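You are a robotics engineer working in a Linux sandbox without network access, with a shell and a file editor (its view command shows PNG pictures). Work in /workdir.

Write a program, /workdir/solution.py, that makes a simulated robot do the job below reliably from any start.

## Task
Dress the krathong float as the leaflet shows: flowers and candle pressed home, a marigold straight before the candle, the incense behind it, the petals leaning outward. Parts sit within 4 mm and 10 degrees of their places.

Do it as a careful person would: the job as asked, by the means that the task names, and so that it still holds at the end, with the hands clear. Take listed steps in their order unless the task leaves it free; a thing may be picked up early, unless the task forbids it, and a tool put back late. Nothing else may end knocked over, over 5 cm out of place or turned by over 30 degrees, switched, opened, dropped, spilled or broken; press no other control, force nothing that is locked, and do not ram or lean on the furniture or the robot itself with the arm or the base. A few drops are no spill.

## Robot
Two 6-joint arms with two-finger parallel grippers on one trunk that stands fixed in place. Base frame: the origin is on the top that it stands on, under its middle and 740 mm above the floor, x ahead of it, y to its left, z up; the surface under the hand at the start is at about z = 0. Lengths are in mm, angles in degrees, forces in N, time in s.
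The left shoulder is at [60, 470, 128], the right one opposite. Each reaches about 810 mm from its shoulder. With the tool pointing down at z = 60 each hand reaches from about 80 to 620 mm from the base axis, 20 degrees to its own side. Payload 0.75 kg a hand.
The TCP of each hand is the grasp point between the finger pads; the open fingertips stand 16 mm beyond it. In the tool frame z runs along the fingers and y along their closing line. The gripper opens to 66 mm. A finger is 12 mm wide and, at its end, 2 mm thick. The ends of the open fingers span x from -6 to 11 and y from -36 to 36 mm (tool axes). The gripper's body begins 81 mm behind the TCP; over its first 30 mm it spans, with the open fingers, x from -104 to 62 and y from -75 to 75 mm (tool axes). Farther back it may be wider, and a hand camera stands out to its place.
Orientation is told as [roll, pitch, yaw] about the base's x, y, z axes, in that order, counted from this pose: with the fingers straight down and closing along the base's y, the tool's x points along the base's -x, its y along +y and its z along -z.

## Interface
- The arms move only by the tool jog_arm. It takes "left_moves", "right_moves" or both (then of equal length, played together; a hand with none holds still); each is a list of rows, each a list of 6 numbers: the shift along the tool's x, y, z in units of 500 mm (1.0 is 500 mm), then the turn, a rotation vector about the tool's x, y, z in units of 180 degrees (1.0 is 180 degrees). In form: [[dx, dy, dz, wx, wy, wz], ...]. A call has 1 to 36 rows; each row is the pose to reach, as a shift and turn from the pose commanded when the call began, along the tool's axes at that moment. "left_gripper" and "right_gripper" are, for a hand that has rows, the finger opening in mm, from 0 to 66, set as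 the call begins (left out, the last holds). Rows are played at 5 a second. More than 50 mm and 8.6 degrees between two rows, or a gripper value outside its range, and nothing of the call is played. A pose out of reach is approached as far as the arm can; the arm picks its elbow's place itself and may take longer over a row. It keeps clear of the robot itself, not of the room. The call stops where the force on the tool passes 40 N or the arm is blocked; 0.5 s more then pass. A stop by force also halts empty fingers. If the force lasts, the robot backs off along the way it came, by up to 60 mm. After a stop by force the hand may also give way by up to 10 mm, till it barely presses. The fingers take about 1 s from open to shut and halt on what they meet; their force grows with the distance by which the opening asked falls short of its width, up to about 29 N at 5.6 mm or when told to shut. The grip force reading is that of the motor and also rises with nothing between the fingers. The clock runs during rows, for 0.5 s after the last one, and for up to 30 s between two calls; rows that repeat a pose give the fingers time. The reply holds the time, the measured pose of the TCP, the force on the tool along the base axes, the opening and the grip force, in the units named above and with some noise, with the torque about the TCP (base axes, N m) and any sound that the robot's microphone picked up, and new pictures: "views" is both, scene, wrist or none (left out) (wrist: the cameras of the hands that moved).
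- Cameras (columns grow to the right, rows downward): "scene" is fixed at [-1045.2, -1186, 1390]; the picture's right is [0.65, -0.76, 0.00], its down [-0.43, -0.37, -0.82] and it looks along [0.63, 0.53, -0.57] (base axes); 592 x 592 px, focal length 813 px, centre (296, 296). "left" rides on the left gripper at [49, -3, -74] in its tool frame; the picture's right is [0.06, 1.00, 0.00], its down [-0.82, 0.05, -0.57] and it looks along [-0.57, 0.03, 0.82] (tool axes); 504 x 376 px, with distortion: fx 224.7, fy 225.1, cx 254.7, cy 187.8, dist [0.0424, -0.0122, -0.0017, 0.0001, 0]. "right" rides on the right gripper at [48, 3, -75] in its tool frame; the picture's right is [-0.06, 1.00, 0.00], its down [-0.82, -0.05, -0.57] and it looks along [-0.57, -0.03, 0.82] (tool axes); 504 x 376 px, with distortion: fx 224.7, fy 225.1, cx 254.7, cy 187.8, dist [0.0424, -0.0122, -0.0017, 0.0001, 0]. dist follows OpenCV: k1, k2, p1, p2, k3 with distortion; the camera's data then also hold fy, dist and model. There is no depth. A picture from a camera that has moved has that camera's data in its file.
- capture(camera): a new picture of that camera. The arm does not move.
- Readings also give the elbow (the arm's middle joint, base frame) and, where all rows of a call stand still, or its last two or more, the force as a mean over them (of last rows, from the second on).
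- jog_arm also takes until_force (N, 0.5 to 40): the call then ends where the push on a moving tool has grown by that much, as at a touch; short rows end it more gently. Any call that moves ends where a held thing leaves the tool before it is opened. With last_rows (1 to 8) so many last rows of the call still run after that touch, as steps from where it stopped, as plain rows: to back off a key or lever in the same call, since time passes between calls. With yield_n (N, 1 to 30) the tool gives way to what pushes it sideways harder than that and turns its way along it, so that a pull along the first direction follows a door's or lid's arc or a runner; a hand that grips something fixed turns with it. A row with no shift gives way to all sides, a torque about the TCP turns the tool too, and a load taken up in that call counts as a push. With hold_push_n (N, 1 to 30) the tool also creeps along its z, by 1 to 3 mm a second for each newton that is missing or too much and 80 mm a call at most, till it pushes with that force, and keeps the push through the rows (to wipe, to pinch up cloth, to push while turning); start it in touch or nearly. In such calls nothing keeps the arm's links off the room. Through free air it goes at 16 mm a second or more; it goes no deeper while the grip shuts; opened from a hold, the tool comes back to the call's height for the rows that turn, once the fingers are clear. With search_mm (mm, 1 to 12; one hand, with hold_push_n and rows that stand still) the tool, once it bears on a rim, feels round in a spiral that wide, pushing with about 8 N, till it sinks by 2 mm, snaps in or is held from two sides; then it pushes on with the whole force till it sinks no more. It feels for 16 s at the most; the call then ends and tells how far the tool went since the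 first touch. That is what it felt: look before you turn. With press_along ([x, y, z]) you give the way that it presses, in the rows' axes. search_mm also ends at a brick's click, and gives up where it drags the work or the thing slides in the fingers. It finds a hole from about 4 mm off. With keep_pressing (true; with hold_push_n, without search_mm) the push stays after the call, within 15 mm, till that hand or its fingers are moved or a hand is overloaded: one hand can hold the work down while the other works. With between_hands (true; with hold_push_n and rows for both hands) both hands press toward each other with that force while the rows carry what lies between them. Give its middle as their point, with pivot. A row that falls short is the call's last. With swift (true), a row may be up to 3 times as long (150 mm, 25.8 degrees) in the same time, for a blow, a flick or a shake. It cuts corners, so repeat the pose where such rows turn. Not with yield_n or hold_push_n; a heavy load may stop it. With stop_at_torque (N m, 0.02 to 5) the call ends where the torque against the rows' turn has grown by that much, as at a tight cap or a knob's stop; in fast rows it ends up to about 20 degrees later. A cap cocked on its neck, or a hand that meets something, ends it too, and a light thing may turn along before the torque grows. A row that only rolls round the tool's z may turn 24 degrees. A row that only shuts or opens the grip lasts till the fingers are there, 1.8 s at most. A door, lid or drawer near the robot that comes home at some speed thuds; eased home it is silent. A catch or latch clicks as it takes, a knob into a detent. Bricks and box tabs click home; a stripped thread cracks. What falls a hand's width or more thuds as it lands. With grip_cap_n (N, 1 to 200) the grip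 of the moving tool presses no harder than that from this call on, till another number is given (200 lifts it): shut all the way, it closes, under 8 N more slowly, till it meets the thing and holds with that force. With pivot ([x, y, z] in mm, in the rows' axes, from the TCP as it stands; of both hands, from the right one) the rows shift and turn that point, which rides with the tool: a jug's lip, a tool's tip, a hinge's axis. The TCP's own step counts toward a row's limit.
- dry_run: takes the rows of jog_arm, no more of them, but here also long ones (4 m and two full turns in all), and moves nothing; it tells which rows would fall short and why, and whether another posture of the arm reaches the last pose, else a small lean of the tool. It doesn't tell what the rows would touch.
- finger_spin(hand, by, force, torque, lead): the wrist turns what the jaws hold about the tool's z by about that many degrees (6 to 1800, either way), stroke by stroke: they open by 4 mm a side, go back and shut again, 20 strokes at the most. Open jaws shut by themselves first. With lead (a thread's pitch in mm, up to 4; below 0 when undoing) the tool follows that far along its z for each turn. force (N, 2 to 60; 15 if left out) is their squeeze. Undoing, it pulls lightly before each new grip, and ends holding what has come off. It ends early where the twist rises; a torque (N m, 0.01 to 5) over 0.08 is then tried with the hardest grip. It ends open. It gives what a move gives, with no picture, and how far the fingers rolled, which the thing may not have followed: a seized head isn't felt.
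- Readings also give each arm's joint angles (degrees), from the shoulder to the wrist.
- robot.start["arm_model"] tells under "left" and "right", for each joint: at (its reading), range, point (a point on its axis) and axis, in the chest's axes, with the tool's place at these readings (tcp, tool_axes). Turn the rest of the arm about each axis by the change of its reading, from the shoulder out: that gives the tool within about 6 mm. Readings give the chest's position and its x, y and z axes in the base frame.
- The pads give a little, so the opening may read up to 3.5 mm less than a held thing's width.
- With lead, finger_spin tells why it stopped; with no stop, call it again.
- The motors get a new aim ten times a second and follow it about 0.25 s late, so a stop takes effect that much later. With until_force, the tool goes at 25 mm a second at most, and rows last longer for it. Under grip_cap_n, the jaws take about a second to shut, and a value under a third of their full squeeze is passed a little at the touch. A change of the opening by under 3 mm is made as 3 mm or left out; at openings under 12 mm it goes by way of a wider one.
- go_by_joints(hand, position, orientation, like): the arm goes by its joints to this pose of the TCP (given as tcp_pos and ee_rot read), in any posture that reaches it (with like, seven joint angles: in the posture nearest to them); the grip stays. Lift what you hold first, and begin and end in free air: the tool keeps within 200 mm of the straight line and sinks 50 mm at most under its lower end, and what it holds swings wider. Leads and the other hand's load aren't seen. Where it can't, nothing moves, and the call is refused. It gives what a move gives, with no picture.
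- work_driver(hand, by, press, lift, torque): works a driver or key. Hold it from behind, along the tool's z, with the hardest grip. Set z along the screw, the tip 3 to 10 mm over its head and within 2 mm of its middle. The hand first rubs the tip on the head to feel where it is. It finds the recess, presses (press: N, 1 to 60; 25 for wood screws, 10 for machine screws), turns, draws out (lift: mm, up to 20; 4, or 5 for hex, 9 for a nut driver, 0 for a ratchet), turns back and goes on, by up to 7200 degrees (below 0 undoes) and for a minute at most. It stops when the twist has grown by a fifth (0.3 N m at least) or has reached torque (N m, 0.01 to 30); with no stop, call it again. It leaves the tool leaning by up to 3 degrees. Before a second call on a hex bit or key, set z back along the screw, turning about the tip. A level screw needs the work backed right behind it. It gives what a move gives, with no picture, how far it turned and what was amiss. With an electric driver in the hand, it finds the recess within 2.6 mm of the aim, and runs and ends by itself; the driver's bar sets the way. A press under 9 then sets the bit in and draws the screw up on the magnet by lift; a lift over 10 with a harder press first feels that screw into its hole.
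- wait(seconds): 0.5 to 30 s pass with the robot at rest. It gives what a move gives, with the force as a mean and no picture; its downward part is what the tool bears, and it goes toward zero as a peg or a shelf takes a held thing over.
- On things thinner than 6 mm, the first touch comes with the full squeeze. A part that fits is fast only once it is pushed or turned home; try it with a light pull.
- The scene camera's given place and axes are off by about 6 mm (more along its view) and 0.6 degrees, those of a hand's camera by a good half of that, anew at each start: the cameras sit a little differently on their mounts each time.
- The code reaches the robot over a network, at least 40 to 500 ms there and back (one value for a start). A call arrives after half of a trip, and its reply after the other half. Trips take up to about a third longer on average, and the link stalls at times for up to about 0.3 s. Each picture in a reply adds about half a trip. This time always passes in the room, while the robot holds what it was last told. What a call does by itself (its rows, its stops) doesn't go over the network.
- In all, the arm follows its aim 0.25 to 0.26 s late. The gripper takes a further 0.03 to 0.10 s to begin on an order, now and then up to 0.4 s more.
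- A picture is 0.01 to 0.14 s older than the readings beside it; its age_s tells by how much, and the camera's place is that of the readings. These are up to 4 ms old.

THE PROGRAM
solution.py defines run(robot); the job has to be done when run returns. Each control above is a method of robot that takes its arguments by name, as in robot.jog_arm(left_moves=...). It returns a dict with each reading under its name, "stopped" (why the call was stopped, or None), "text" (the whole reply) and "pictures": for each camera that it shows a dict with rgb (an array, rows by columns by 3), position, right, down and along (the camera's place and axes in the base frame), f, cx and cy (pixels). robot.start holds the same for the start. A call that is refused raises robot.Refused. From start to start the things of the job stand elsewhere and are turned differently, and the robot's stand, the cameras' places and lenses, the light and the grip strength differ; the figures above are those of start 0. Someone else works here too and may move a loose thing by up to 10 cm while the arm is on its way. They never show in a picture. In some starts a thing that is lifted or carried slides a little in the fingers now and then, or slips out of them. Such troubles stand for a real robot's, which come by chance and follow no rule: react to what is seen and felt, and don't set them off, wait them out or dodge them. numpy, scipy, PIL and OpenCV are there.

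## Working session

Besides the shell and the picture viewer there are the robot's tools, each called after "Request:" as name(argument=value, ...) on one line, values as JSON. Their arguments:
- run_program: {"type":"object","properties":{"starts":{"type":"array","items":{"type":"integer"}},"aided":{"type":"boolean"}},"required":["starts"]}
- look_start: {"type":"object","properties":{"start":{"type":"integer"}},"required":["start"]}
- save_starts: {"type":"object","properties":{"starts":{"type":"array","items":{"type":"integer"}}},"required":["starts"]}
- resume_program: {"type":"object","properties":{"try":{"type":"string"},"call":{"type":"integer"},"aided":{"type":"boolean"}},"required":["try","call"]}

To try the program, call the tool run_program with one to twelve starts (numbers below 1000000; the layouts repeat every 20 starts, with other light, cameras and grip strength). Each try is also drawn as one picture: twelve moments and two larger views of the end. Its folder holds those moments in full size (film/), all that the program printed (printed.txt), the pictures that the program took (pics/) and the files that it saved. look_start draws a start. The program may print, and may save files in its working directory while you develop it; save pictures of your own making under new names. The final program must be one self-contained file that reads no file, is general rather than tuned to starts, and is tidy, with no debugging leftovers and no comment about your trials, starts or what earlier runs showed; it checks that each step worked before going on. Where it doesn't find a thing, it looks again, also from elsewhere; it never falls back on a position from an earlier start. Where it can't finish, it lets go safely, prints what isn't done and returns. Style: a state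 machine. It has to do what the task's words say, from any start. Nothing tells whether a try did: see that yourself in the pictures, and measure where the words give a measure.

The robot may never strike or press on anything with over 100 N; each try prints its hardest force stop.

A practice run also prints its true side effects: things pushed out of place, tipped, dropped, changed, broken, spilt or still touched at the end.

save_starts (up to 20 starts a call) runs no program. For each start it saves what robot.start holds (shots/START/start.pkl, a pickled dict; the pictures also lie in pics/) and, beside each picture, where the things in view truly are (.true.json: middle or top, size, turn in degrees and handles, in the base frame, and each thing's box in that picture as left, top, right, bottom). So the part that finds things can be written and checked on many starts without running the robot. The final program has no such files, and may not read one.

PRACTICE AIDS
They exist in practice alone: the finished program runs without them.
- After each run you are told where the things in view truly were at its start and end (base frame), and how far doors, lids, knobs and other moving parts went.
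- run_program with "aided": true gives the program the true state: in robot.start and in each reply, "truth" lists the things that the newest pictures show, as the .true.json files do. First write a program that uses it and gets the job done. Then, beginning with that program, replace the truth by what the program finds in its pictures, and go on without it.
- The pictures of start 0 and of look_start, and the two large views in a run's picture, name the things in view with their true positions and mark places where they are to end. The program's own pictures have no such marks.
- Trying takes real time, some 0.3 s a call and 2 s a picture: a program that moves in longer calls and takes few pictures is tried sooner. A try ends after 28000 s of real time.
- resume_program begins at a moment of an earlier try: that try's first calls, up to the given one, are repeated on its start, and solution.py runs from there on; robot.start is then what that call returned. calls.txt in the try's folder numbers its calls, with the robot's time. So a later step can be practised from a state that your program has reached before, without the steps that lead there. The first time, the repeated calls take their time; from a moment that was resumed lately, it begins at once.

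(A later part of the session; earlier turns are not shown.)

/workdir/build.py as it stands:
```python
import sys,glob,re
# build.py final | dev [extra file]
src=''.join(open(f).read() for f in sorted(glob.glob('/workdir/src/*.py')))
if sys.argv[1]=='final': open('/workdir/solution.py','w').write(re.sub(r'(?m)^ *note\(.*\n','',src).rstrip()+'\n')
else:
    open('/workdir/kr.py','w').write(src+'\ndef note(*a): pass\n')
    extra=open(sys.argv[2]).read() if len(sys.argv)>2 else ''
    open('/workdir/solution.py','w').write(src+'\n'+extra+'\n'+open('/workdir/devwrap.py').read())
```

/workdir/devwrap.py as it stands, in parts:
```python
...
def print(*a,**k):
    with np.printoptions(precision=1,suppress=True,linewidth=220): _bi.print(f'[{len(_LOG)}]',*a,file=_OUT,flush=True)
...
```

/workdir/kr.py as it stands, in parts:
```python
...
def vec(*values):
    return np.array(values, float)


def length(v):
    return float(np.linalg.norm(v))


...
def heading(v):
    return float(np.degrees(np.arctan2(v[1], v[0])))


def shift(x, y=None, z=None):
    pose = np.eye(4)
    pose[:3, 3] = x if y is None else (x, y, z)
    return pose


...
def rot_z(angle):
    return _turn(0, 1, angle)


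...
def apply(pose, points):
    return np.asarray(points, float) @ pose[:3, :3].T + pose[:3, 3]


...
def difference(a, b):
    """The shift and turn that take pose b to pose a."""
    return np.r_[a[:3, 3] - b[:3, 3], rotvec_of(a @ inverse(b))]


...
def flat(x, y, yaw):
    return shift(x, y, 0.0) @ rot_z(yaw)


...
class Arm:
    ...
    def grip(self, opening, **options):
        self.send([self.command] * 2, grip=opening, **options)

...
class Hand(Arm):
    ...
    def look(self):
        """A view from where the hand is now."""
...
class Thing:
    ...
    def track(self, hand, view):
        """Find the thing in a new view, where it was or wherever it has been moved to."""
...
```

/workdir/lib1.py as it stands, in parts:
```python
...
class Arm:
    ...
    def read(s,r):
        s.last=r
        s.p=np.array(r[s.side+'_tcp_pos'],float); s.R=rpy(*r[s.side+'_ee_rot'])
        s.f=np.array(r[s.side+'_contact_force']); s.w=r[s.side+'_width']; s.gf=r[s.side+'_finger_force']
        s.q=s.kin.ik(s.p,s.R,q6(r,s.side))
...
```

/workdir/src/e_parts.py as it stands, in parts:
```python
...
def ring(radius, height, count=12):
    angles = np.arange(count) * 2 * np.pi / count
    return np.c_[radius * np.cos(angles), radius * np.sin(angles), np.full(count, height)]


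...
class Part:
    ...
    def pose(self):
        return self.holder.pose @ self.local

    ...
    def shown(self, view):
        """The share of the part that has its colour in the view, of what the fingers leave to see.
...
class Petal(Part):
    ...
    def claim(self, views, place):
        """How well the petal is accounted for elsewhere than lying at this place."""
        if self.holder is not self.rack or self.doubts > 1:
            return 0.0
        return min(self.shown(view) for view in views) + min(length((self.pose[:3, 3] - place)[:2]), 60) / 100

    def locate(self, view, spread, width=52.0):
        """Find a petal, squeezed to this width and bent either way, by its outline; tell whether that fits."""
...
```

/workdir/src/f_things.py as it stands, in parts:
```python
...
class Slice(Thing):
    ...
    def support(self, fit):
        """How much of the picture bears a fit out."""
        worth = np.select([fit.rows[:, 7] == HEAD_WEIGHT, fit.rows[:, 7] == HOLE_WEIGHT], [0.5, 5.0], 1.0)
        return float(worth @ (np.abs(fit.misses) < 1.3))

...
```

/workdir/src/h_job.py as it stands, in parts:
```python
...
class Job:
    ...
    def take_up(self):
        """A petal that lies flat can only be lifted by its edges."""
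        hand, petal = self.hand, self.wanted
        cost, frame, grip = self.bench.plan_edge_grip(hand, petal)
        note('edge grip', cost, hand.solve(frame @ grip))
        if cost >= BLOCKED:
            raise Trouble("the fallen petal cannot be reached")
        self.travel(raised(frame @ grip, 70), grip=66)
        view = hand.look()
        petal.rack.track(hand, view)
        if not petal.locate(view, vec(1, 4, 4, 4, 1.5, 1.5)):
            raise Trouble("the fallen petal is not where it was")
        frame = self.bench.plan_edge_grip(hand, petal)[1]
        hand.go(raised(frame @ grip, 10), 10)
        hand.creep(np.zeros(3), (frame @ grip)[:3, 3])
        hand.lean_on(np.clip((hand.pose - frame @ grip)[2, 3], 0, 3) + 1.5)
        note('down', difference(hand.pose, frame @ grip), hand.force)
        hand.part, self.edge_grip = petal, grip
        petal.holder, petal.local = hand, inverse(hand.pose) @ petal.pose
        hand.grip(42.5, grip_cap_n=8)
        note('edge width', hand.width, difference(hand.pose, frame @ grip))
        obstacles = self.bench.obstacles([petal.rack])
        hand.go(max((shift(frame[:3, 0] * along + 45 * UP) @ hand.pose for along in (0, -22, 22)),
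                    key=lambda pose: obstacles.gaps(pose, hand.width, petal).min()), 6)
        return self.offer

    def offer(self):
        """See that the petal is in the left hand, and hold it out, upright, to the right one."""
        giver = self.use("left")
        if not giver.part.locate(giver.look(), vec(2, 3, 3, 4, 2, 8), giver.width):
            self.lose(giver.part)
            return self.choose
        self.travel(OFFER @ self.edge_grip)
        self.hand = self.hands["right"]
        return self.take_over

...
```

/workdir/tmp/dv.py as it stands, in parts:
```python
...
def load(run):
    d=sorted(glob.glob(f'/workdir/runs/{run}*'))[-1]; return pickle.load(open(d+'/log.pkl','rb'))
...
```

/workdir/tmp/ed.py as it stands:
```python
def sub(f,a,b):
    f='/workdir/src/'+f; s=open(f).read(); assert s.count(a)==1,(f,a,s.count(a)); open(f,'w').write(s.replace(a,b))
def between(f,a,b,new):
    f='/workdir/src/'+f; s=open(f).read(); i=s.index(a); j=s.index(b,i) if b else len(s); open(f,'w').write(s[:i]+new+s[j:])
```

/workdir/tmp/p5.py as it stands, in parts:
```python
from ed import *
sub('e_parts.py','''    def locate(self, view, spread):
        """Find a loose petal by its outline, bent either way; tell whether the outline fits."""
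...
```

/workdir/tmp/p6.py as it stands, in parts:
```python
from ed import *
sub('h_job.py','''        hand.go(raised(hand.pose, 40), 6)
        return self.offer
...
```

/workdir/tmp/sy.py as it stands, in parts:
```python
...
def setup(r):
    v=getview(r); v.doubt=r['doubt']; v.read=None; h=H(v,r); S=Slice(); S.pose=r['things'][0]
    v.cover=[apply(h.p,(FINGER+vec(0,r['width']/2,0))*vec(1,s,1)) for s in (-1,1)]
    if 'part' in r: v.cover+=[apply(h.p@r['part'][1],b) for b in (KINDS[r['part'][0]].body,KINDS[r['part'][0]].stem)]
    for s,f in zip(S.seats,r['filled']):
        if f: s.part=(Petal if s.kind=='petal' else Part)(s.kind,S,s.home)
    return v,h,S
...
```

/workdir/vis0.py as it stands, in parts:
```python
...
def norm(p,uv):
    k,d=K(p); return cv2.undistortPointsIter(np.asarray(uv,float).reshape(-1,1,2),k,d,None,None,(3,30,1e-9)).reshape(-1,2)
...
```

Request:
run_program(starts=[500,520,540,560,580,600,620,640,660,680], aided=true)

```text
start 500: the program ran to its end; ended at 68 s after 40 calls; force stops 0; side effects: krathong petal broken; picture: runs/050_start500/film.png
truly, at the start (base frame, mm): banana trunk slice middle [354.0, 21.0, 18.0], turned -28.0 degrees; folded leaf petal middle [256.0, 346.0, 28.0], turned 93.0 degrees; folded leaf petal middle [244.0, 240.0, 50.0], turned -90.0 degrees; folded leaf petal middle [302.0, 330.0, 50.0], turned -90.0 degrees; folded leaf petal middle [302.0, 240.0, 50.0], turned -90.0 degrees; folded leaf petal middle [360.0, 330.0, 50.0], turned -90.0 degrees; folded leaf petal middle [360.0, 240.0, 50.0], turned -90.0 degrees; folded leaf petal middle [418.0, 330.0, 50.0], turned -90.0 degrees; folded leaf petal middle [418.0, 240.0, 50.0], turned -90.0 degrees; incense stick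 middle [360.0, -359.0, 74.0], turned -61.0 degrees; incense stick middle [403.0, -335.0, 74.0], turned -61.0 degrees; incense stick middle [447.0, -311.0, 74.0], turned -61.0 degrees; marigold flower middle [241.0, -152.0, 28.0], turned -98.0 degrees; globe amaranth flower middle [233.0, -207.0, 27.0], turned -98.0 degrees; marigold flower middle [296.0, -161.0, 28.0], turned -98.0 degrees; globe amaranth flower middle [288.0, -215.0, 27.0], turned -98.0 degrees
truly, at the end (base frame, mm): banana trunk slice middle [354.0, 21.0, 18.0], turned -28.0 degrees; folded leaf petal middle [240.0, 346.0, 28.0], turned 95.0 degrees; folded leaf petal middle [242.0, 244.0, 50.0], turned -91.0 degrees; folded leaf petal middle [302.0, 333.0, 50.0], turned -91.0 degrees; folded leaf petal middle [360.0, 332.0, 50.0], turned -91.0 degrees; folded leaf petal middle [358.0, 242.0, 50.0], turned -91.0 degrees; folded leaf petal middle [418.0, 331.0, 50.0], turned -91.0 degrees; folded leaf petal middle [416.0, 241.0, 50.0], turned -91.0 degrees; incense stick middle [360.0, -359.0, 74.0], turned -61.0 degrees; incense stick middle [403.0, -335.0, 74.0], turned -61.0 degrees; incense stick middle [447.0, -311.0, 74.0], turned -61.0 degrees; marigold flower middle [241.0, -152.0, 28.0], turned -98.0 degrees; globe amaranth flower middle [233.0, -207.0, 27.0], turned -98.0 degrees; marigold flower middle [296.0, -161.0, 28.0], turned -98.0 degrees; globe amaranth flower middle [288.0, -215.0, 27.0], turned -98.0 degrees; marigold flower middle [350.0, -169.0, 28.0], turned -98.0 degrees
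[40] == <lambda>
[40] V 0 : stopped in row 7 (left hand)

start 520: the program ran to its end; ended at 277 s after 143 calls; force stops 0; side effects: none; picture: runs/050_start520/film.png
truly, at the start (base frame, mm): banana trunk slice middle [354.0, 21.0, 18.0], turned -28.0 degrees; folded leaf petal middle [256.0, 346.0, 28.0], turned 93.0 degrees; folded leaf petal middle [244.0, 240.0, 50.0], turned -90.0 degrees; folded leaf petal middle [302.0, 330.0, 50.0], turned -90.0 degrees; folded leaf petal middle [302.0, 240.0, 50.0], turned -90.0 degrees; folded leaf petal middle [360.0, 330.0, 50.0], turned -90.0 degrees; folded leaf petal middle [360.0, 240.0, 50.0], turned -90.0 degrees; folded leaf petal middle [418.0, 330.0, 50.0], turned -90.0 degrees; folded leaf petal middle [418.0, 240.0, 50.0], turned -90.0 degrees; incense stick middle [360.0, -359.0, 74.0], turned -61.0 degrees; incense stick middle [403.0, -335.0, 74.0], turned -61.0 degrees; incense stick middle [447.0, -311.0, 74.0], turned -61.0 degrees; marigold flower middle [241.0, -152.0, 28.0], turned -98.0 degrees; globe amaranth flower middle [233.0, -207.0, 27.0], turned -98.0 degrees; marigold flower middle [296.0, -161.0, 28.0], turned -98.0 degrees; globe amaranth flower middle [288.0, -215.0, 27.0], turned -98.0 degrees
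truly, at the end (base frame, mm): banana trunk slice middle [354.0, 21.0, 18.0], turned -28.0 degrees; folded leaf petal middle [255.0, 322.0, 28.0], turned 92.0 degrees; folded leaf petal middle [245.0, 247.0, 50.0], turned -91.0 degrees; folded leaf petal middle [305.0, 335.0, 50.0], turned -91.0 degrees; folded leaf petal middle [303.0, 246.0, 50.0], turned -91.0 degrees; folded leaf petal middle [363.0, 334.0, 50.0], turned -91.0 degrees; folded leaf petal middle [361.0, 245.0, 50.0], turned -91.0 degrees; folded leaf petal middle [421.0, 332.0, 50.0], turned -91.0 degrees; folded leaf petal middle [419.0, 243.0, 50.0], turned -91.0 degrees; incense stick middle [360.0, -359.0, 74.0], turned -61.0 degrees; incense stick middle [403.0, -335.0, 74.0], turned -61.0 degrees; incense stick middle [447.0, -311.0, 74.0], turned -61.0 degrees; marigold flower middle [241.0, -152.0, 28.0], turned -98.0 degrees; globe amaranth flower middle [233.0, -207.0, 27.0], turned -98.0 degrees; marigold flower middle [296.0, -161.0, 28.0], turned -98.0 degrees; globe amaranth flower middle [288.0, -215.0, 27.0], turned -98.0 degrees
[139] == offer
[143] V 1 43/6 42/6 43/5 43/5 42/6 43/5 42/6 42/6 42/6 42/7

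start 540: the program ran to its end; ended at 111 s after 66 calls; force stops 0; side effects: krathong petal broken; krathong petal is still touched; picture: runs/050_start540/film.png
truly, at the start (base frame, mm): banana trunk slice middle [354.0, 21.0, 18.0], turned -28.0 degrees; folded leaf petal middle [256.0, 346.0, 28.0], turned 93.0 degrees; folded leaf petal middle [302.0, 330.0, 50.0], turned -90.0 degrees; folded leaf petal middle [302.0, 240.0, 50.0], turned -90.0 degrees; folded leaf petal middle [360.0, 330.0, 50.0], turned -90.0 degrees; folded leaf petal middle [360.0, 240.0, 50.0], turned -90.0 degrees; folded leaf petal middle [418.0, 330.0, 50.0], turned -90.0 degrees; folded leaf petal middle [418.0, 240.0, 50.0], turned -90.0 degrees; incense stick middle [360.0, -359.0, 74.0], turned -61.0 degrees; incense stick middle [403.0, -335.0, 74.0], turned -61.0 degrees; incense stick middle [447.0, -311.0, 74.0], turned -61.0 degrees; marigold flower middle [241.0, -152.0, 28.0], turned -98.0 degrees; globe amaranth flower middle [233.0, -207.0, 27.0], turned -98.0 degrees; marigold flower middle [296.0, -161.0, 28.0], turned -98.0 degrees; globe amaranth flower middle [288.0, -215.0, 27.0], turned -98.0 degrees; marigold flower middle [350.0, -169.0, 28.0], turned -98.0 degrees
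truly, at the end (base frame, mm): banana trunk slice middle [354.0, 21.0, 18.0], turned -28.0 degrees; folded leaf petal middle [257.0, 344.0, 29.0], turned 93.0 degrees; folded leaf petal middle [240.0, 251.0, 50.0], turned -93.0 degrees; folded leaf petal middle [302.0, 338.0, 50.0], turned -93.0 degrees; folded leaf petal middle [298.0, 249.0, 50.0], turned -93.0 degrees; folded leaf petal middle [360.0, 336.0, 50.0], turned -93.0 degrees; folded leaf petal middle [356.0, 246.0, 50.0], turned -93.0 degrees; folded leaf petal middle [418.0, 333.0, 50.0], turned -93.0 degrees; folded leaf petal middle [413.0, 243.0, 50.0], turned -93.0 degrees; incense stick middle [360.0, -359.0, 74.0], turned -61.0 degrees; incense stick middle [403.0, -335.0, 74.0], turned -61.0 degrees; incense stick middle [447.0, -311.0, 74.0], turned -61.0 degrees; marigold flower middle [241.0, -152.0, 28.0], turned -98.0 degrees; globe amaranth flower middle [233.0, -207.0, 27.0], turned -98.0 degrees; marigold flower middle [296.0, -161.0, 28.0], turned -98.0 degrees; globe amaranth flower middle [288.0, -215.0, 27.0], turned -98.0 degrees
[66] == <lambda>
[66] V 2 43/2 43/2 : stopped in row 1 (left hand)

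start 560: the program ran to its end; ended at 312 s after 173 calls; force stops 0; side effects: none; picture: runs/050_start560/film.png
truly, at the start (base frame, mm): banana trunk slice middle [354.0, 21.0, 18.0], turned -28.0 degrees; folded leaf petal middle [256.0, 346.0, 28.0], turned 93.0 degrees; folded leaf petal middle [244.0, 240.0, 50.0], turned -90.0 degrees; folded leaf petal middle [302.0, 330.0, 50.0], turned -90.0 degrees; folded leaf petal middle [302.0, 240.0, 50.0], turned -90.0 degrees; folded leaf petal middle [360.0, 330.0, 50.0], turned -90.0 degrees; folded leaf petal middle [360.0, 240.0, 50.0], turned -90.0 degrees; folded leaf petal middle [418.0, 330.0, 50.0], turned -90.0 degrees; folded leaf petal middle [418.0, 240.0, 50.0], turned -90.0 degrees; incense stick middle [360.0, -359.0, 74.0], turned -61.0 degrees; incense stick middle [403.0, -335.0, 74.0], turned -61.0 degrees; incense stick middle [447.0, -311.0, 74.0], turned -61.0 degrees; marigold flower middle [241.0, -152.0, 28.0], turned -98.0 degrees; globe amaranth flower middle [233.0, -207.0, 27.0], turned -98.0 degrees; marigold flower middle [296.0, -161.0, 28.0], turned -98.0 degrees; globe amaranth flower middle [288.0, -215.0, 27.0], turned -98.0 degrees
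truly, at the end (base frame, mm): banana trunk slice middle [354.0, 21.0, 18.0], turned -28.0 degrees; folded leaf petal middle [257.0, 325.0, 28.0], turned 95.0 degrees; folded leaf petal middle [247.0, 233.0, 50.0], turned -88.0 degrees; folded leaf petal middle [303.0, 324.0, 50.0], turned -88.0 degrees; folded leaf petal middle [305.0, 235.0, 50.0], turned -88.0 degrees; folded leaf petal middle [361.0, 326.0, 50.0], turned -88.0 degrees; folded leaf petal middle [363.0, 237.0, 50.0], turned -88.0 degrees; folded leaf petal middle [418.0, 328.0, 50.0], turned -88.0 degrees; folded leaf petal middle [421.0, 238.0, 50.0], turned -88.0 degrees; incense stick middle [360.0, -359.0, 74.0], turned -61.0 degrees; incense stick middle [403.0, -335.0, 74.0], turned -61.0 degrees; incense stick middle [447.0, -311.0, 74.0], turned -61.0 degrees; marigold flower middle [241.0, -152.0, 28.0], turned -98.0 degrees; globe amaranth flower middle [233.0, -207.0, 27.0], turned -98.0 degrees; marigold flower middle [296.0, -161.0, 28.0], turned -98.0 degrees; globe amaranth flower middle [288.0, -215.0, 27.0], turned -98.0 degrees
[169] == offer
[173] V 3 43/5 43/5 44/5 43/5 42/7 43/5 43/6 43/5 43/5 43/5

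start 580: the program ran to its end; ended at 68 s after 39 calls; force stops 0; side effects: krathong petal broken; krathong petal is still touched; picture: runs/050_start580/film.png
truly, at the start (base frame, mm): banana trunk slice middle [354.0, 21.0, 18.0], turned -28.0 degrees; folded leaf petal middle [256.0, 346.0, 28.0], turned 93.0 degrees; folded leaf petal middle [244.0, 240.0, 50.0], turned -90.0 degrees; folded leaf petal middle [302.0, 330.0, 50.0], turned -90.0 degrees; folded leaf petal middle [302.0, 240.0, 50.0], turned -90.0 degrees; folded leaf petal middle [360.0, 330.0, 50.0], turned -90.0 degrees; folded leaf petal middle [360.0, 240.0, 50.0], turned -90.0 degrees; folded leaf petal middle [418.0, 330.0, 50.0], turned -90.0 degrees; folded leaf petal middle [418.0, 240.0, 50.0], turned -90.0 degrees; incense stick middle [360.0, -359.0, 74.0], turned -61.0 degrees; marigold flower middle [241.0, -152.0, 28.0], turned -98.0 degrees; globe amaranth flower middle [233.0, -207.0, 27.0], turned -98.0 degrees; marigold flower middle [296.0, -161.0, 28.0], turned -98.0 degrees; globe amaranth flower middle [288.0, -215.0, 27.0], turned -98.0 degrees; marigold flower middle [350.0, -169.0, 28.0], turned -98.0 degrees; globe amaranth flower middle [342.0, -223.0, 27.0], turned -98.0 degrees
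truly, at the end (base frame, mm): banana trunk slice middle [354.0, 21.0, 18.0], turned -28.0 degrees; folded leaf petal middle [257.0, 344.0, 28.0], turned 91.0 degrees; folded leaf petal middle [243.0, 241.0, 50.0], turned -90.0 degrees; folded leaf petal middle [301.0, 331.0, 50.0], turned -90.0 degrees; folded leaf petal middle [359.0, 330.0, 50.0], turned -90.0 degrees; folded leaf petal middle [359.0, 240.0, 50.0], turned -90.0 degrees; folded leaf petal middle [417.0, 330.0, 50.0], turned -90.0 degrees; folded leaf petal middle [417.0, 240.0, 50.0], turned -90.0 degrees; incense stick middle [360.0, -359.0, 74.0], turned -61.0 degrees; incense stick middle [403.0, -335.0, 74.0], turned -61.0 degrees; incense stick middle [447.0, -311.0, 74.0], turned -61.0 degrees; marigold flower middle [241.0, -152.0, 28.0], turned -98.0 degrees; globe amaranth flower middle [233.0, -207.0, 27.0], turned -98.0 degrees; marigold flower middle [296.0, -161.0, 28.0], turned -98.0 degrees; globe amaranth flower middle [288.0, -215.0, 27.0], turned -98.0 degrees; marigold flower middle [350.0, -169.0, 28.0], turned -98.0 degrees
[39] == <lambda>
[39] V 4 : stopped in row 2 (left hand)

start 600: the program ran to its end; ended at 68 s after 40 calls; force stops 0; side effects: krathong petal is still touched; picture: runs/050_start600/film.png
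truly, at the start (base frame, mm): banana trunk slice middle [354.0, 21.0, 18.0], turned -28.0 degrees; folded leaf petal middle [256.0, 346.0, 28.0], turned 93.0 degrees; folded leaf petal middle [244.0, 240.0, 50.0], turned -90.0 degrees; folded leaf petal middle [302.0, 330.0, 50.0], turned -90.0 degrees; folded leaf petal middle [302.0, 240.0, 50.0], turned -90.0 degrees; folded leaf petal middle [360.0, 330.0, 50.0], turned -90.0 degrees; folded leaf petal middle [360.0, 240.0, 50.0], turned -90.0 degrees; folded leaf petal middle [418.0, 330.0, 50.0], turned -90.0 degrees; folded leaf petal middle [418.0, 240.0, 50.0], turned -90.0 degrees; incense stick middle [360.0, -359.0, 74.0], turned -61.0 degrees; incense stick middle [403.0, -335.0, 74.0], turned -61.0 degrees; incense stick middle [447.0, -311.0, 74.0], turned -61.0 degrees; marigold flower middle [241.0, -152.0, 28.0], turned -98.0 degrees; globe amaranth flower middle [233.0, -207.0, 27.0], turned -98.0 degrees; marigold flower middle [296.0, -161.0, 28.0], turned -98.0 degrees; globe amaranth flower middle [288.0, -215.0, 27.0], turned -98.0 degrees
truly, at the end (base frame, mm): banana trunk slice middle [354.0, 21.0, 18.0], turned -28.0 degrees; folded leaf petal middle [248.0, 345.0, 50.0], turned 94.0 degrees; folded leaf petal middle [243.0, 242.0, 50.0], turned -90.0 degrees; folded leaf petal middle [302.0, 331.0, 50.0], turned -90.0 degrees; folded leaf petal middle [301.0, 241.0, 50.0], turned -90.0 degrees; folded leaf petal middle [359.0, 331.0, 50.0], turned -90.0 degrees; folded leaf petal middle [359.0, 241.0, 50.0], turned -90.0 degrees; folded leaf petal middle [417.0, 330.0, 50.0], turned -90.0 degrees; folded leaf petal middle [417.0, 240.0, 50.0], turned -90.0 degrees; incense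 stick middle [360.0, -359.0, 74.0], turned -61.0 degrees; incense stick middle [403.0, -335.0, 74.0], turned -61.0 degrees; incense stick middle [447.0, -311.0, 74.0], turned -61.0 degrees; marigold flower middle [241.0, -152.0, 28.0], turned -98.0 degrees; globe amaranth flower middle [233.0, -207.0, 27.0], turned -98.0 degrees; marigold flower middle [296.0, -161.0, 28.0], turned -98.0 degrees; globe amaranth flower middle [288.0, -215.0, 27.0], turned -98.0 degrees
[40] == <lambda>
[40] V 0 : stopped in row 5 (left hand)

start 620: the program ran to its end; ended at 225 s after 143 calls; force stops 0; side effects: none; picture: runs/050_start620/film.png
truly, at the start (base frame, mm): banana trunk slice middle [354.0, 21.0, 18.0], turned -28.0 degrees; folded leaf petal middle [256.0, 346.0, 28.0], turned 93.0 degrees; folded leaf petal middle [244.0, 240.0, 50.0], turned -90.0 degrees; folded leaf petal middle [302.0, 330.0, 50.0], turned -90.0 degrees; folded leaf petal middle [302.0, 240.0, 50.0], turned -90.0 degrees; folded leaf petal middle [360.0, 330.0, 50.0], turned -90.0 degrees; folded leaf petal middle [360.0, 240.0, 50.0], turned -90.0 degrees; folded leaf petal middle [418.0, 330.0, 50.0], turned -90.0 degrees; folded leaf petal middle [418.0, 240.0, 50.0], turned -90.0 degrees; incense stick middle [360.0, -359.0, 74.0], turned -61.0 degrees; incense stick middle [447.0, -311.0, 74.0], turned -61.0 degrees; marigold flower middle [241.0, -152.0, 28.0], turned -98.0 degrees; globe amaranth flower middle [233.0, -207.0, 27.0], turned -98.0 degrees; marigold flower middle [296.0, -161.0, 28.0], turned -98.0 degrees; globe amaranth flower middle [288.0, -215.0, 27.0], turned -98.0 degrees; marigold flower middle [350.0, -169.0, 28.0], turned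 -98.0 degrees
truly, at the end (base frame, mm): banana trunk slice middle [354.0, 21.0, 18.0], turned -28.0 degrees; folded leaf petal middle [257.0, 323.0, 28.0], turned 91.0 degrees; folded leaf petal middle [242.0, 255.0, 50.0], turned -94.0 degrees; folded leaf petal middle [306.0, 342.0, 50.0], turned -94.0 degrees; folded leaf petal middle [300.0, 252.0, 50.0], turned -94.0 degrees; folded leaf petal middle [364.0, 338.0, 50.0], turned -94.0 degrees; folded leaf petal middle [358.0, 248.0, 50.0], turned -94.0 degrees; folded leaf petal middle [421.0, 334.0, 50.0], turned -94.0 degrees; folded leaf petal middle [416.0, 244.0, 50.0], turned -94.0 degrees; incense stick middle [360.0, -359.0, 74.0], turned -61.0 degrees; incense stick middle [403.0, -335.0, 74.0], turned -61.0 degrees; incense stick middle [447.0, -311.0, 74.0], turned -61.0 degrees; marigold flower middle [241.0, -152.0, 28.0], turned -98.0 degrees; globe amaranth flower middle [233.0, -207.0, 27.0], turned -98.0 degrees; marigold flower middle [296.0, -161.0, 28.0], turned -98.0 degrees; globe amaranth flower middle [288.0, -215.0, 27.0], turned -98.0 degrees
[139] == offer
[143] V 1 42/6 42/6 43/6 43/6 42/5 42/5 43/5 43/5 43/5 42/6

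start 640: the program ran to its end; ended at 179 s after 117 calls; force stops 0; side effects: krathong petal broken; petal block is still touched; krathong petal is still touched; picture: runs/050_start640/film.png
truly, at the start (base frame, mm): banana trunk slice middle [354.0, 21.0, 18.0], turned -28.0 degrees; folded leaf petal middle [256.0, 346.0, 28.0], turned 93.0 degrees; folded leaf petal middle [244.0, 240.0, 50.0], turned -90.0 degrees; folded leaf petal middle [302.0, 330.0, 50.0], turned -90.0 degrees; folded leaf petal middle [302.0, 240.0, 50.0], turned -90.0 degrees; folded leaf petal middle [360.0, 330.0, 50.0], turned -90.0 degrees; folded leaf petal middle [360.0, 240.0, 50.0], turned -90.0 degrees; folded leaf petal middle [418.0, 330.0, 50.0], turned -90.0 degrees; folded leaf petal middle [418.0, 240.0, 50.0], turned -90.0 degrees; incense stick middle [360.0, -359.0, 74.0], turned -61.0 degrees; incense stick middle [403.0, -335.0, 74.0], turned -61.0 degrees; incense stick middle [447.0, -311.0, 74.0], turned -61.0 degrees; marigold flower middle [241.0, -152.0, 28.0], turned -98.0 degrees; globe amaranth flower middle [233.0, -207.0, 27.0], turned -98.0 degrees; marigold flower middle [296.0, -161.0, 28.0], turned -98.0 degrees; globe amaranth flower middle [288.0, -215.0, 27.0], turned -98.0 degrees
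truly, at the end (base frame, mm): banana trunk slice middle [354.0, 21.0, 18.0], turned -28.0 degrees; folded leaf petal middle [257.0, 336.0, 28.0], turned 87.0 degrees; folded leaf petal middle [243.0, 243.0, 50.0], turned -91.0 degrees; folded leaf petal middle [302.0, 332.0, 50.0], turned -91.0 degrees; folded leaf petal middle [301.0, 242.0, 50.0], turned -91.0 degrees; folded leaf petal middle [360.0, 331.0, 50.0], turned -91.0 degrees; folded leaf petal middle [358.0, 241.0, 50.0], turned -91.0 degrees; folded leaf petal middle [418.0, 330.0, 50.0], turned -91.0 degrees; folded leaf petal middle [416.0, 241.0, 50.0], turned -91.0 degrees; incense stick middle [360.0, -359.0, 74.0], turned -61.0 degrees; incense stick middle [403.0, -335.0, 74.0], turned -61.0 degrees; incense stick middle [447.0, -311.0, 74.0], turned -61.0 degrees; marigold flower middle [241.0, -152.0, 28.0], turned -98.0 degrees; globe amaranth flower middle [233.0, -207.0, 27.0], turned -98.0 degrees; marigold flower middle [296.0, -161.0, 28.0], turned -98.0 degrees; globe amaranth flower middle [288.0, -215.0, 27.0], turned -98.0 degrees
[117] == <lambda>
[117] V 2 43/5 44/5 44/4 44/5 44/5 43/2 : stopped in row 2 (left hand)

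start 660: the program ran to its end; ended at 256 s after 173 calls; force stops 0; side effects: none; picture: runs/050_start660/film.png
truly, at the start (base frame, mm): banana trunk slice middle [354.0, 21.0, 18.0], turned -28.0 degrees; folded leaf petal middle [256.0, 346.0, 28.0], turned 93.0 degrees; folded leaf petal middle [244.0, 240.0, 50.0], turned -90.0 degrees; folded leaf petal middle [302.0, 330.0, 50.0], turned -90.0 degrees; folded leaf petal middle [302.0, 240.0, 50.0], turned -90.0 degrees; folded leaf petal middle [360.0, 330.0, 50.0], turned -90.0 degrees; folded leaf petal middle [360.0, 240.0, 50.0], turned -90.0 degrees; folded leaf petal middle [418.0, 330.0, 50.0], turned -90.0 degrees; folded leaf petal middle [418.0, 240.0, 50.0], turned -90.0 degrees; incense stick middle [360.0, -359.0, 74.0], turned -61.0 degrees; incense stick middle [403.0, -335.0, 74.0], turned -61.0 degrees; incense stick middle [447.0, -311.0, 74.0], turned -61.0 degrees; marigold flower middle [241.0, -152.0, 28.0], turned -98.0 degrees; globe amaranth flower middle [233.0, -207.0, 27.0], turned -98.0 degrees; marigold flower middle [296.0, -161.0, 28.0], turned -98.0 degrees; globe amaranth flower middle [288.0, -215.0, 27.0], turned -98.0 degrees
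truly, at the end (base frame, mm): banana trunk slice middle [354.0, 21.0, 18.0], turned -28.0 degrees; folded leaf petal middle [253.0, 321.0, 28.0], turned 91.0 degrees; folded leaf petal middle [249.0, 229.0, 50.0], turned -87.0 degrees; folded leaf petal middle [303.0, 322.0, 50.0], turned -87.0 degrees; folded leaf petal middle [307.0, 232.0, 50.0], turned -87.0 degrees; folded leaf petal middle [361.0, 324.0, 50.0], turned -87.0 degrees; folded leaf petal middle [365.0, 235.0, 50.0], turned -87.0 degrees; folded leaf petal middle [419.0, 327.0, 50.0], turned -87.0 degrees; folded leaf petal middle [423.0, 237.0, 50.0], turned -87.0 degrees; incense stick middle [360.0, -359.0, 74.0], turned -61.0 degrees; incense stick middle [403.0, -335.0, 74.0], turned -61.0 degrees; incense stick middle [447.0, -311.0, 74.0], turned -61.0 degrees; marigold flower middle [241.0, -152.0, 28.0], turned -98.0 degrees; globe amaranth flower middle [233.0, -207.0, 27.0], turned -98.0 degrees; marigold flower middle [296.0, -161.0, 28.0], turned -98.0 degrees; globe amaranth flower middle [288.0, -215.0, 27.0], turned -98.0 degrees
[169] == offer
[173] V 3 42/6 43/5 42/5 42/6 42/7 42/6 42/6 42/6 42/6 42/6

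start 680: the program ran to its end; ended at 80 s after 40 calls; force stops 0; side effects: krathong petal broken; krathong petal is still touched; picture: runs/050_start680/film.png
truly, at the start (base frame, mm): banana trunk slice middle [354.0, 21.0, 18.0], turned -28.0 degrees; folded leaf petal middle [256.0, 346.0, 28.0], turned 93.0 degrees; folded leaf petal middle [244.0, 240.0, 50.0], turned -90.0 degrees; folded leaf petal middle [302.0, 330.0, 50.0], turned -90.0 degrees; folded leaf petal middle [302.0, 240.0, 50.0], turned -90.0 degrees; folded leaf petal middle [360.0, 330.0, 50.0], turned -90.0 degrees; folded leaf petal middle [360.0, 240.0, 50.0], turned -90.0 degrees; folded leaf petal middle [418.0, 330.0, 50.0], turned -90.0 degrees; folded leaf petal middle [418.0, 240.0, 50.0], turned -90.0 degrees; incense stick middle [360.0, -359.0, 74.0], turned -61.0 degrees; incense stick middle [403.0, -335.0, 74.0], turned -61.0 degrees; incense stick middle [447.0, -311.0, 74.0], turned -61.0 degrees; marigold flower middle [241.0, -152.0, 28.0], turned -98.0 degrees; globe amaranth flower middle [233.0, -207.0, 27.0], turned -98.0 degrees; marigold flower middle [296.0, -161.0, 28.0], turned -98.0 degrees; globe amaranth flower middle [288.0, -215.0, 27.0], turned -98.0 degrees
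truly, at the end (base frame, mm): banana trunk slice middle [354.0, 21.0, 18.0], turned -28.0 degrees; folded leaf petal middle [256.0, 344.0, 29.0], turned 92.0 degrees; folded leaf petal middle [242.0, 244.0, 50.0], turned -91.0 degrees; folded leaf petal middle [302.0, 333.0, 50.0], turned -91.0 degrees; folded leaf petal middle [360.0, 332.0, 50.0], turned -91.0 degrees; folded leaf petal middle [358.0, 242.0, 50.0], turned -91.0 degrees; folded leaf petal middle [418.0, 331.0, 50.0], turned -91.0 degrees; folded leaf petal middle [416.0, 241.0, 50.0], turned -91.0 degrees; incense stick middle [360.0, -359.0, 74.0], turned -61.0 degrees; incense stick middle [403.0, -335.0, 74.0], turned -61.0 degrees; incense stick middle [447.0, -311.0, 74.0], turned -61.0 degrees; marigold flower middle [241.0, -152.0, 28.0], turned -98.0 degrees; globe amaranth flower middle [233.0, -207.0, 27.0], turned -98.0 degrees; marigold flower middle [296.0, -161.0, 28.0], turned -98.0 degrees; globe amaranth flower middle [288.0, -215.0, 27.0], turned -98.0 degrees; marigold flower middle [350.0, -169.0, 28.0], turned -98.0 degrees
[40] == <lambda>
[40] V 4 : stopped in row 1 (left hand)
```

```bash
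cd /workdir/tmp && python - <<'E'
from ed import *
sub('h_job.py','hand.grip(42.5, grip_cap_n=8)','hand.grip(30, grip_cap_n=8)         # far enough for the fingers to follow as the soft petal gives')
sub('h_job.py','if not giver.part.locate(giver.look(), vec(2, 3, 3, 4, 2, 8), giver.width):','if giver.width < 35 or not giver.part.locate(giver.look(), vec(2, 3, 3, 4, 2, 8), giver.width):')
sub('e_parts.py','return min(self.shown(view) for view in views) + min(length((self.pose[:3, 3] - place)[:2]), 60) / 100','return np.mean([self.shown(view) for view in views]) + min(length((self.pose[:3, 3] - place)[:2]) / 100, 1)')
E
cat ed.py; head -20 dv.py
cat > sy3.py <<'E'
# sy3.py RUN step: perturb the slice's prior position and count wrong accepts
from sy import *
from multiprocessing import Pool
import time
class H2(H):
    trim=np.zeros(6)
    def level(s,view,pose): return pose
def one(d):
    rng=np.random.default_rng(0); tot=[]; out=[]
    L=pickle.load(open(d+'/log.pkl','rb')); T={int(m[1]):[float(x) for x in (m[2]+' '+m[3]).split()] for m in re.finditer(r'(?m)^\[(\d+)\] slice \[(.*?)\] (\S+)',open(d+'/notes.txt').read())}
    for n in sorted(T)[::int(sys.argv[2])]:
        r=L[n-1]
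        if 'view' not in r or r['things'][0] is None or n<60 or 'start76' in d and n>320: continue
        v,h,S=setup(r); h.__class__=H2; S.pose=flat(*T[n])
        if not S.track(h,v): tot.append((0,0,0,0)); out.append(f'{n}:no'); continue
        ref=S.pose; t0=time.process_time()
        for dp in (4,7,10,15):
            a=rng.uniform(0,6.3); S.pose=flat(T[n][0]+dp*np.cos(a),T[n][1]+dp*np.sin(a),T[n][2]+rng.normal()*1.5)
            t0=time.process_time(); ok=S.track(h,v); e=np.linalg.norm(apply(S.pose,ring(50,36))-apply(ref,ring(50,36)),axis=1).max(); tot.append((dp,ok,e,time.process_time()-t0))
            if ok and e>2.5: out.append(f'{n}({sum(r["filled"])}):{dp}>{e:.0f}')
    print(d.split('/')[-1],' '.join(out)[:250],flush=True); return tot
if __name__=='__main__':
    cv2.setNumThreads(1)
    A=np.array(sum(Pool(4).map(one,sorted(glob.glob(f'/workdir/runs/{sys.argv[1]}*')),1),[]),float)
    print('ref refused',(A[:,0]==0).sum())
    for dy in (4,7,10,15):
        B=A[A[:,0]==dy]; k=B[:,1]>0; print(dy,len(B),'refused',int((~k).sum()),'off>1',int((B[k,2]>1).sum()),'off>2.5',int((B[k,2]>2.5).sum()),'off>5',int((B[k,2]>5).sum()),'s',B[:,3].mean().round(2))
E
nproc; cd .. && python build.py dev && cd tmp && time OMP_NUM_THREADS=1 python sy3.py 043 4
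```

```text
def sub(f,a,b):
    f='/workdir/src/'+f; s=open(f).read(); assert s.count(a)==1,(f,a,s.count(a)); open(f,'w').write(s.replace(a,b))
def between(f,a,b,new):
    f='/workdir/src/'+f; s=open(f).read(); i=s.index(a); j=s.index(b,i) if b else len(s); open(f,'w').write(s[:i]+new+s[j:])
import sys,pickle,glob,numpy as np
sys.path.insert(0,'/workdir')
from kr import *
np.set_printoptions(precision=1,suppress=True,linewidth=220)
def load(run):
    d=sorted(glob.glob(f'/workdir/runs/{run}*'))[-1]; return pickle.load(open(d+'/log.pkl','rb'))
def getview(r):
    p=list(r['pictures'].values())[0]; v=View(p,r['view'].copy(),r['white']); return v
def topdown(v,F,hx,hy,sc=2.5):
    a,b=np.meshgrid(np.arange(-hx,hx,1/sc),np.arange(hy,-hy,-1/sc)); X=apply(F,np.stack([a,b,0*a],-1))
    return np.clip(cv2.remap(v.raw,v.project(X).astype(np.float32),None,cv2.INTER_CUBIC),0,255).astype(np.uint8)[...,::-1].copy()
def show(v,pts=(),sc=2,col=(0,255,255),crop=None,gamma=1):
    im=cv2.resize((255*np.clip(v.raw/255,0,1)**gamma).astype(np.uint8)[...,::-1].copy(),None,fx=sc,fy=sc,interpolation=cv2.INTER_CUBIC)
    for P,c in pts:
        for p in np.reshape(P,(-1,2)):
            if np.abs(p).max()<5000: cv2.circle(im,tuple(np.round(((p+.5)*sc-.5)*16).astype(int).tolist()),12,c,-1,cv2.LINE_AA,4)
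    im=im[::-1,::-1]
    if crop: im=im[int(crop[1]*sc):int(crop[3]*sc),int(crop[0]*sc):int(crop[2]*sc)]
    return im.copy()
def montage(ims,cols,name='/workdir/tmp/a.jpg'):
2
043_start75 307(10):15>4 357(11):15>3 431(14):7>4 431(14):10>4 454(15):10>8 454(15):15>15 478(16):10>16 478(16):15>19 501(17):7>13 501(17):10>9 501(17):15>8 524(18):10>5 547(19):10>8 547(19):15>8 583(20):7>10 583(20):10>11
043_start72 206(6):10>7 295(9):15>5 321(10):7>10 333(10):15>16 454(14):10>18 478(15):7>4 478(15):15>14 523(17):7>4 523(17):10>10 568(19):7>5 568(19):10>5 568(19):15>9
043_start73 138(3):10>3 373(10):15>3 412(11):15>4 432(12):7>3 432(12):10>9 462(12):10>7 486(13):7>8 529(15):10>8 554(16):10>5 554(16):15>16 577(17):7>3 577(17):10>7 627(19):10>9
043_start74 207(6):10>7 220(6):10>3 287(8):7>5 339(10):7>10 339(10):10>12 339(10):15>3 376(11):10>7 391(11):7>4 407(11):7>11 422(11):15>4 436(11):7>3 458(12):15>19 488(12):10>9 544(14):10>14 570(15):7>4 570(15):10>13 593(16):10>7 593(16):15>7 639(18):7>4 655(19)
043_start76 63(0):7>5 63(0):15>5 76(0):10>6 299(8):7>5
043_start77 206(6):15>4 255(8):7>3 274(9):15>5 410(13):7>3 433(14):10>14 455(15):7>6 527(18):10>7 527(18):15>14 550(19):7>5
043_start78 255(8):7>9 307(10):7>3 366(12):10>11 390(13):10>6 412(14):15>10 435(15):15>17 458(16):10>12 503(18):7>18 526(19):10>7 561(20):7>13 561(20):15>14
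043_start79 182(5):15>4 366(12):15>5 411(12):10>5 460(13):7>3 487(14):10>21 487(14):15>11 554(17):10>10 554(17):15>13 577(18):15>13 601(19):10>8
043_start80 329(10):15>3 355(11):15>3 444(12):10>6 480(13):15>8 503(14):7>5 525(15):15>12 547(16):10>4 569(17):10>14 569(17):15>17 593(18):4>3 593(18):7>7 593(18):10>8 593(18):15>19 614(19):10>4 614(19):15>16 637(20):7>3 637(20):10>9 637(20):15>12
043_start82 157(4):10>6 244(8):15>4 377(12):10>3 399(13):7>4 449(15):7>8 449(15):10>3 471(16):7>9 471(16):15>11 495(17):10>8 517(18):10>10 517(18):15>15
043_start89 349(11):7>6 377(12):15>4 407(12):7>3 430(13):10>4 453(14):15>17 476(15):10>17 566(19):7>14
043_start90 187(6):7>7 253(8):10>3 277(9):10>3 303(10):15>9 435(14):10>7 482(16):7>3 482(16):10>16
ref refused 0
4 268 refused 0 off>1 13 off>2.5 1 off>5 0 s 0.26
7 268 refused 4 off>1 67 off>2.5 41 off>5 19 s 0.3
10 268 refused 7 off>1 71 off>2.5 55 off>5 44 s 0.4
15 268 refused 46 off>1 52 off>2.5 43 off>5 28 s 0.52
real	4m7.548s
user	7m56.548s
sys	0m1.655s
```

```bash
cd /workdir/tmp && python - <<'E'
from ed import *
between('f_things.py','        """The rim and the slots fit nearly as well','    def support(','''        """Much of the rim and the slots fits nearly as well when the slice is a little off, so try around that."""
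        fit = self.fit(hand, view, guess, slack, reaches)
        middle = shift(difference(fit.pose, guess)[:3] * vec(1, 1, 0) * (slack > 5)) @ guess
        for _ in range(3):
            starts = [middle @ rot_z(turn) for turn in range(-16, 17, 4) if turn]
            starts += [shift(step) @ middle for step in np.vstack([ring(6, 0, 6), ring(12, 0, 9)])]
            best = max((self.fit(hand, view, start, slack, (8, 4, 2)) for start in starts), key=self.support)
            if self.support(best) < 1.1 * self.support(fit) + 2:
                break
            fit, middle = best, flat(*best.pose[:2, 3], heading(best.pose[:, 0]))
        return fit

''')
E
sed -i 's/Pool(4)/Pool(2)/' sy3.py; cd .. && python build.py dev && cd tmp && time OMP_NUM_THREADS=1 python sy3.py 043 6
```

```text
043_start72 
043_start73 627(19):10>3
043_start75 
043_start74 
043_start76 
043_start77 
043_start78 
043_start79 
043_start80 
043_start82 
043_start89 
043_start90 
ref refused 0
4 178 refused 0 off>1 7 off>2.5 0 off>5 0 s 0.71
7 178 refused 0 off>1 5 off>2.5 0 off>5 0 s 1.04
10 178 refused 0 off>1 7 off>2.5 1 off>5 0 s 1.19
15 178 refused 0 off>1 5 off>2.5 0 off>5 0 s 1.24
real	7m45.159s
user	14m24.628s
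sys	0m1.082s
```

```bash
cd /workdir && python build.py final && python tmp/lint.py; wc -l solution.py; ls runs | tail -5; cat build.py
```

```text
unused local ends 788 {'frame'}
unused local axes 858 {'view'}
undefined set()
long [775] words []
2037 solution.py
050_start600
050_start620
050_start640
050_start660
050_start680
import sys,glob,re
# build.py final | dev [extra file]
src=''.join(open(f).read() for f in sorted(glob.glob('/workdir/src/*.py')))
if sys.argv[1]=='final': open('/workdir/solution.py','w').write(re.sub(r'(?m)^ *note\(.*\n','',src).rstrip()+'\n')
else:
    open('/workdir/kr.py','w').write(src+'\ndef note(*a): pass\n')
    extra=open(sys.argv[2]).read() if len(sys.argv)>2 else ''
    open('/workdir/solution.py','w').write(src+'\n'+extra+'\n'+open('/workdir/devwrap.py').read())
```

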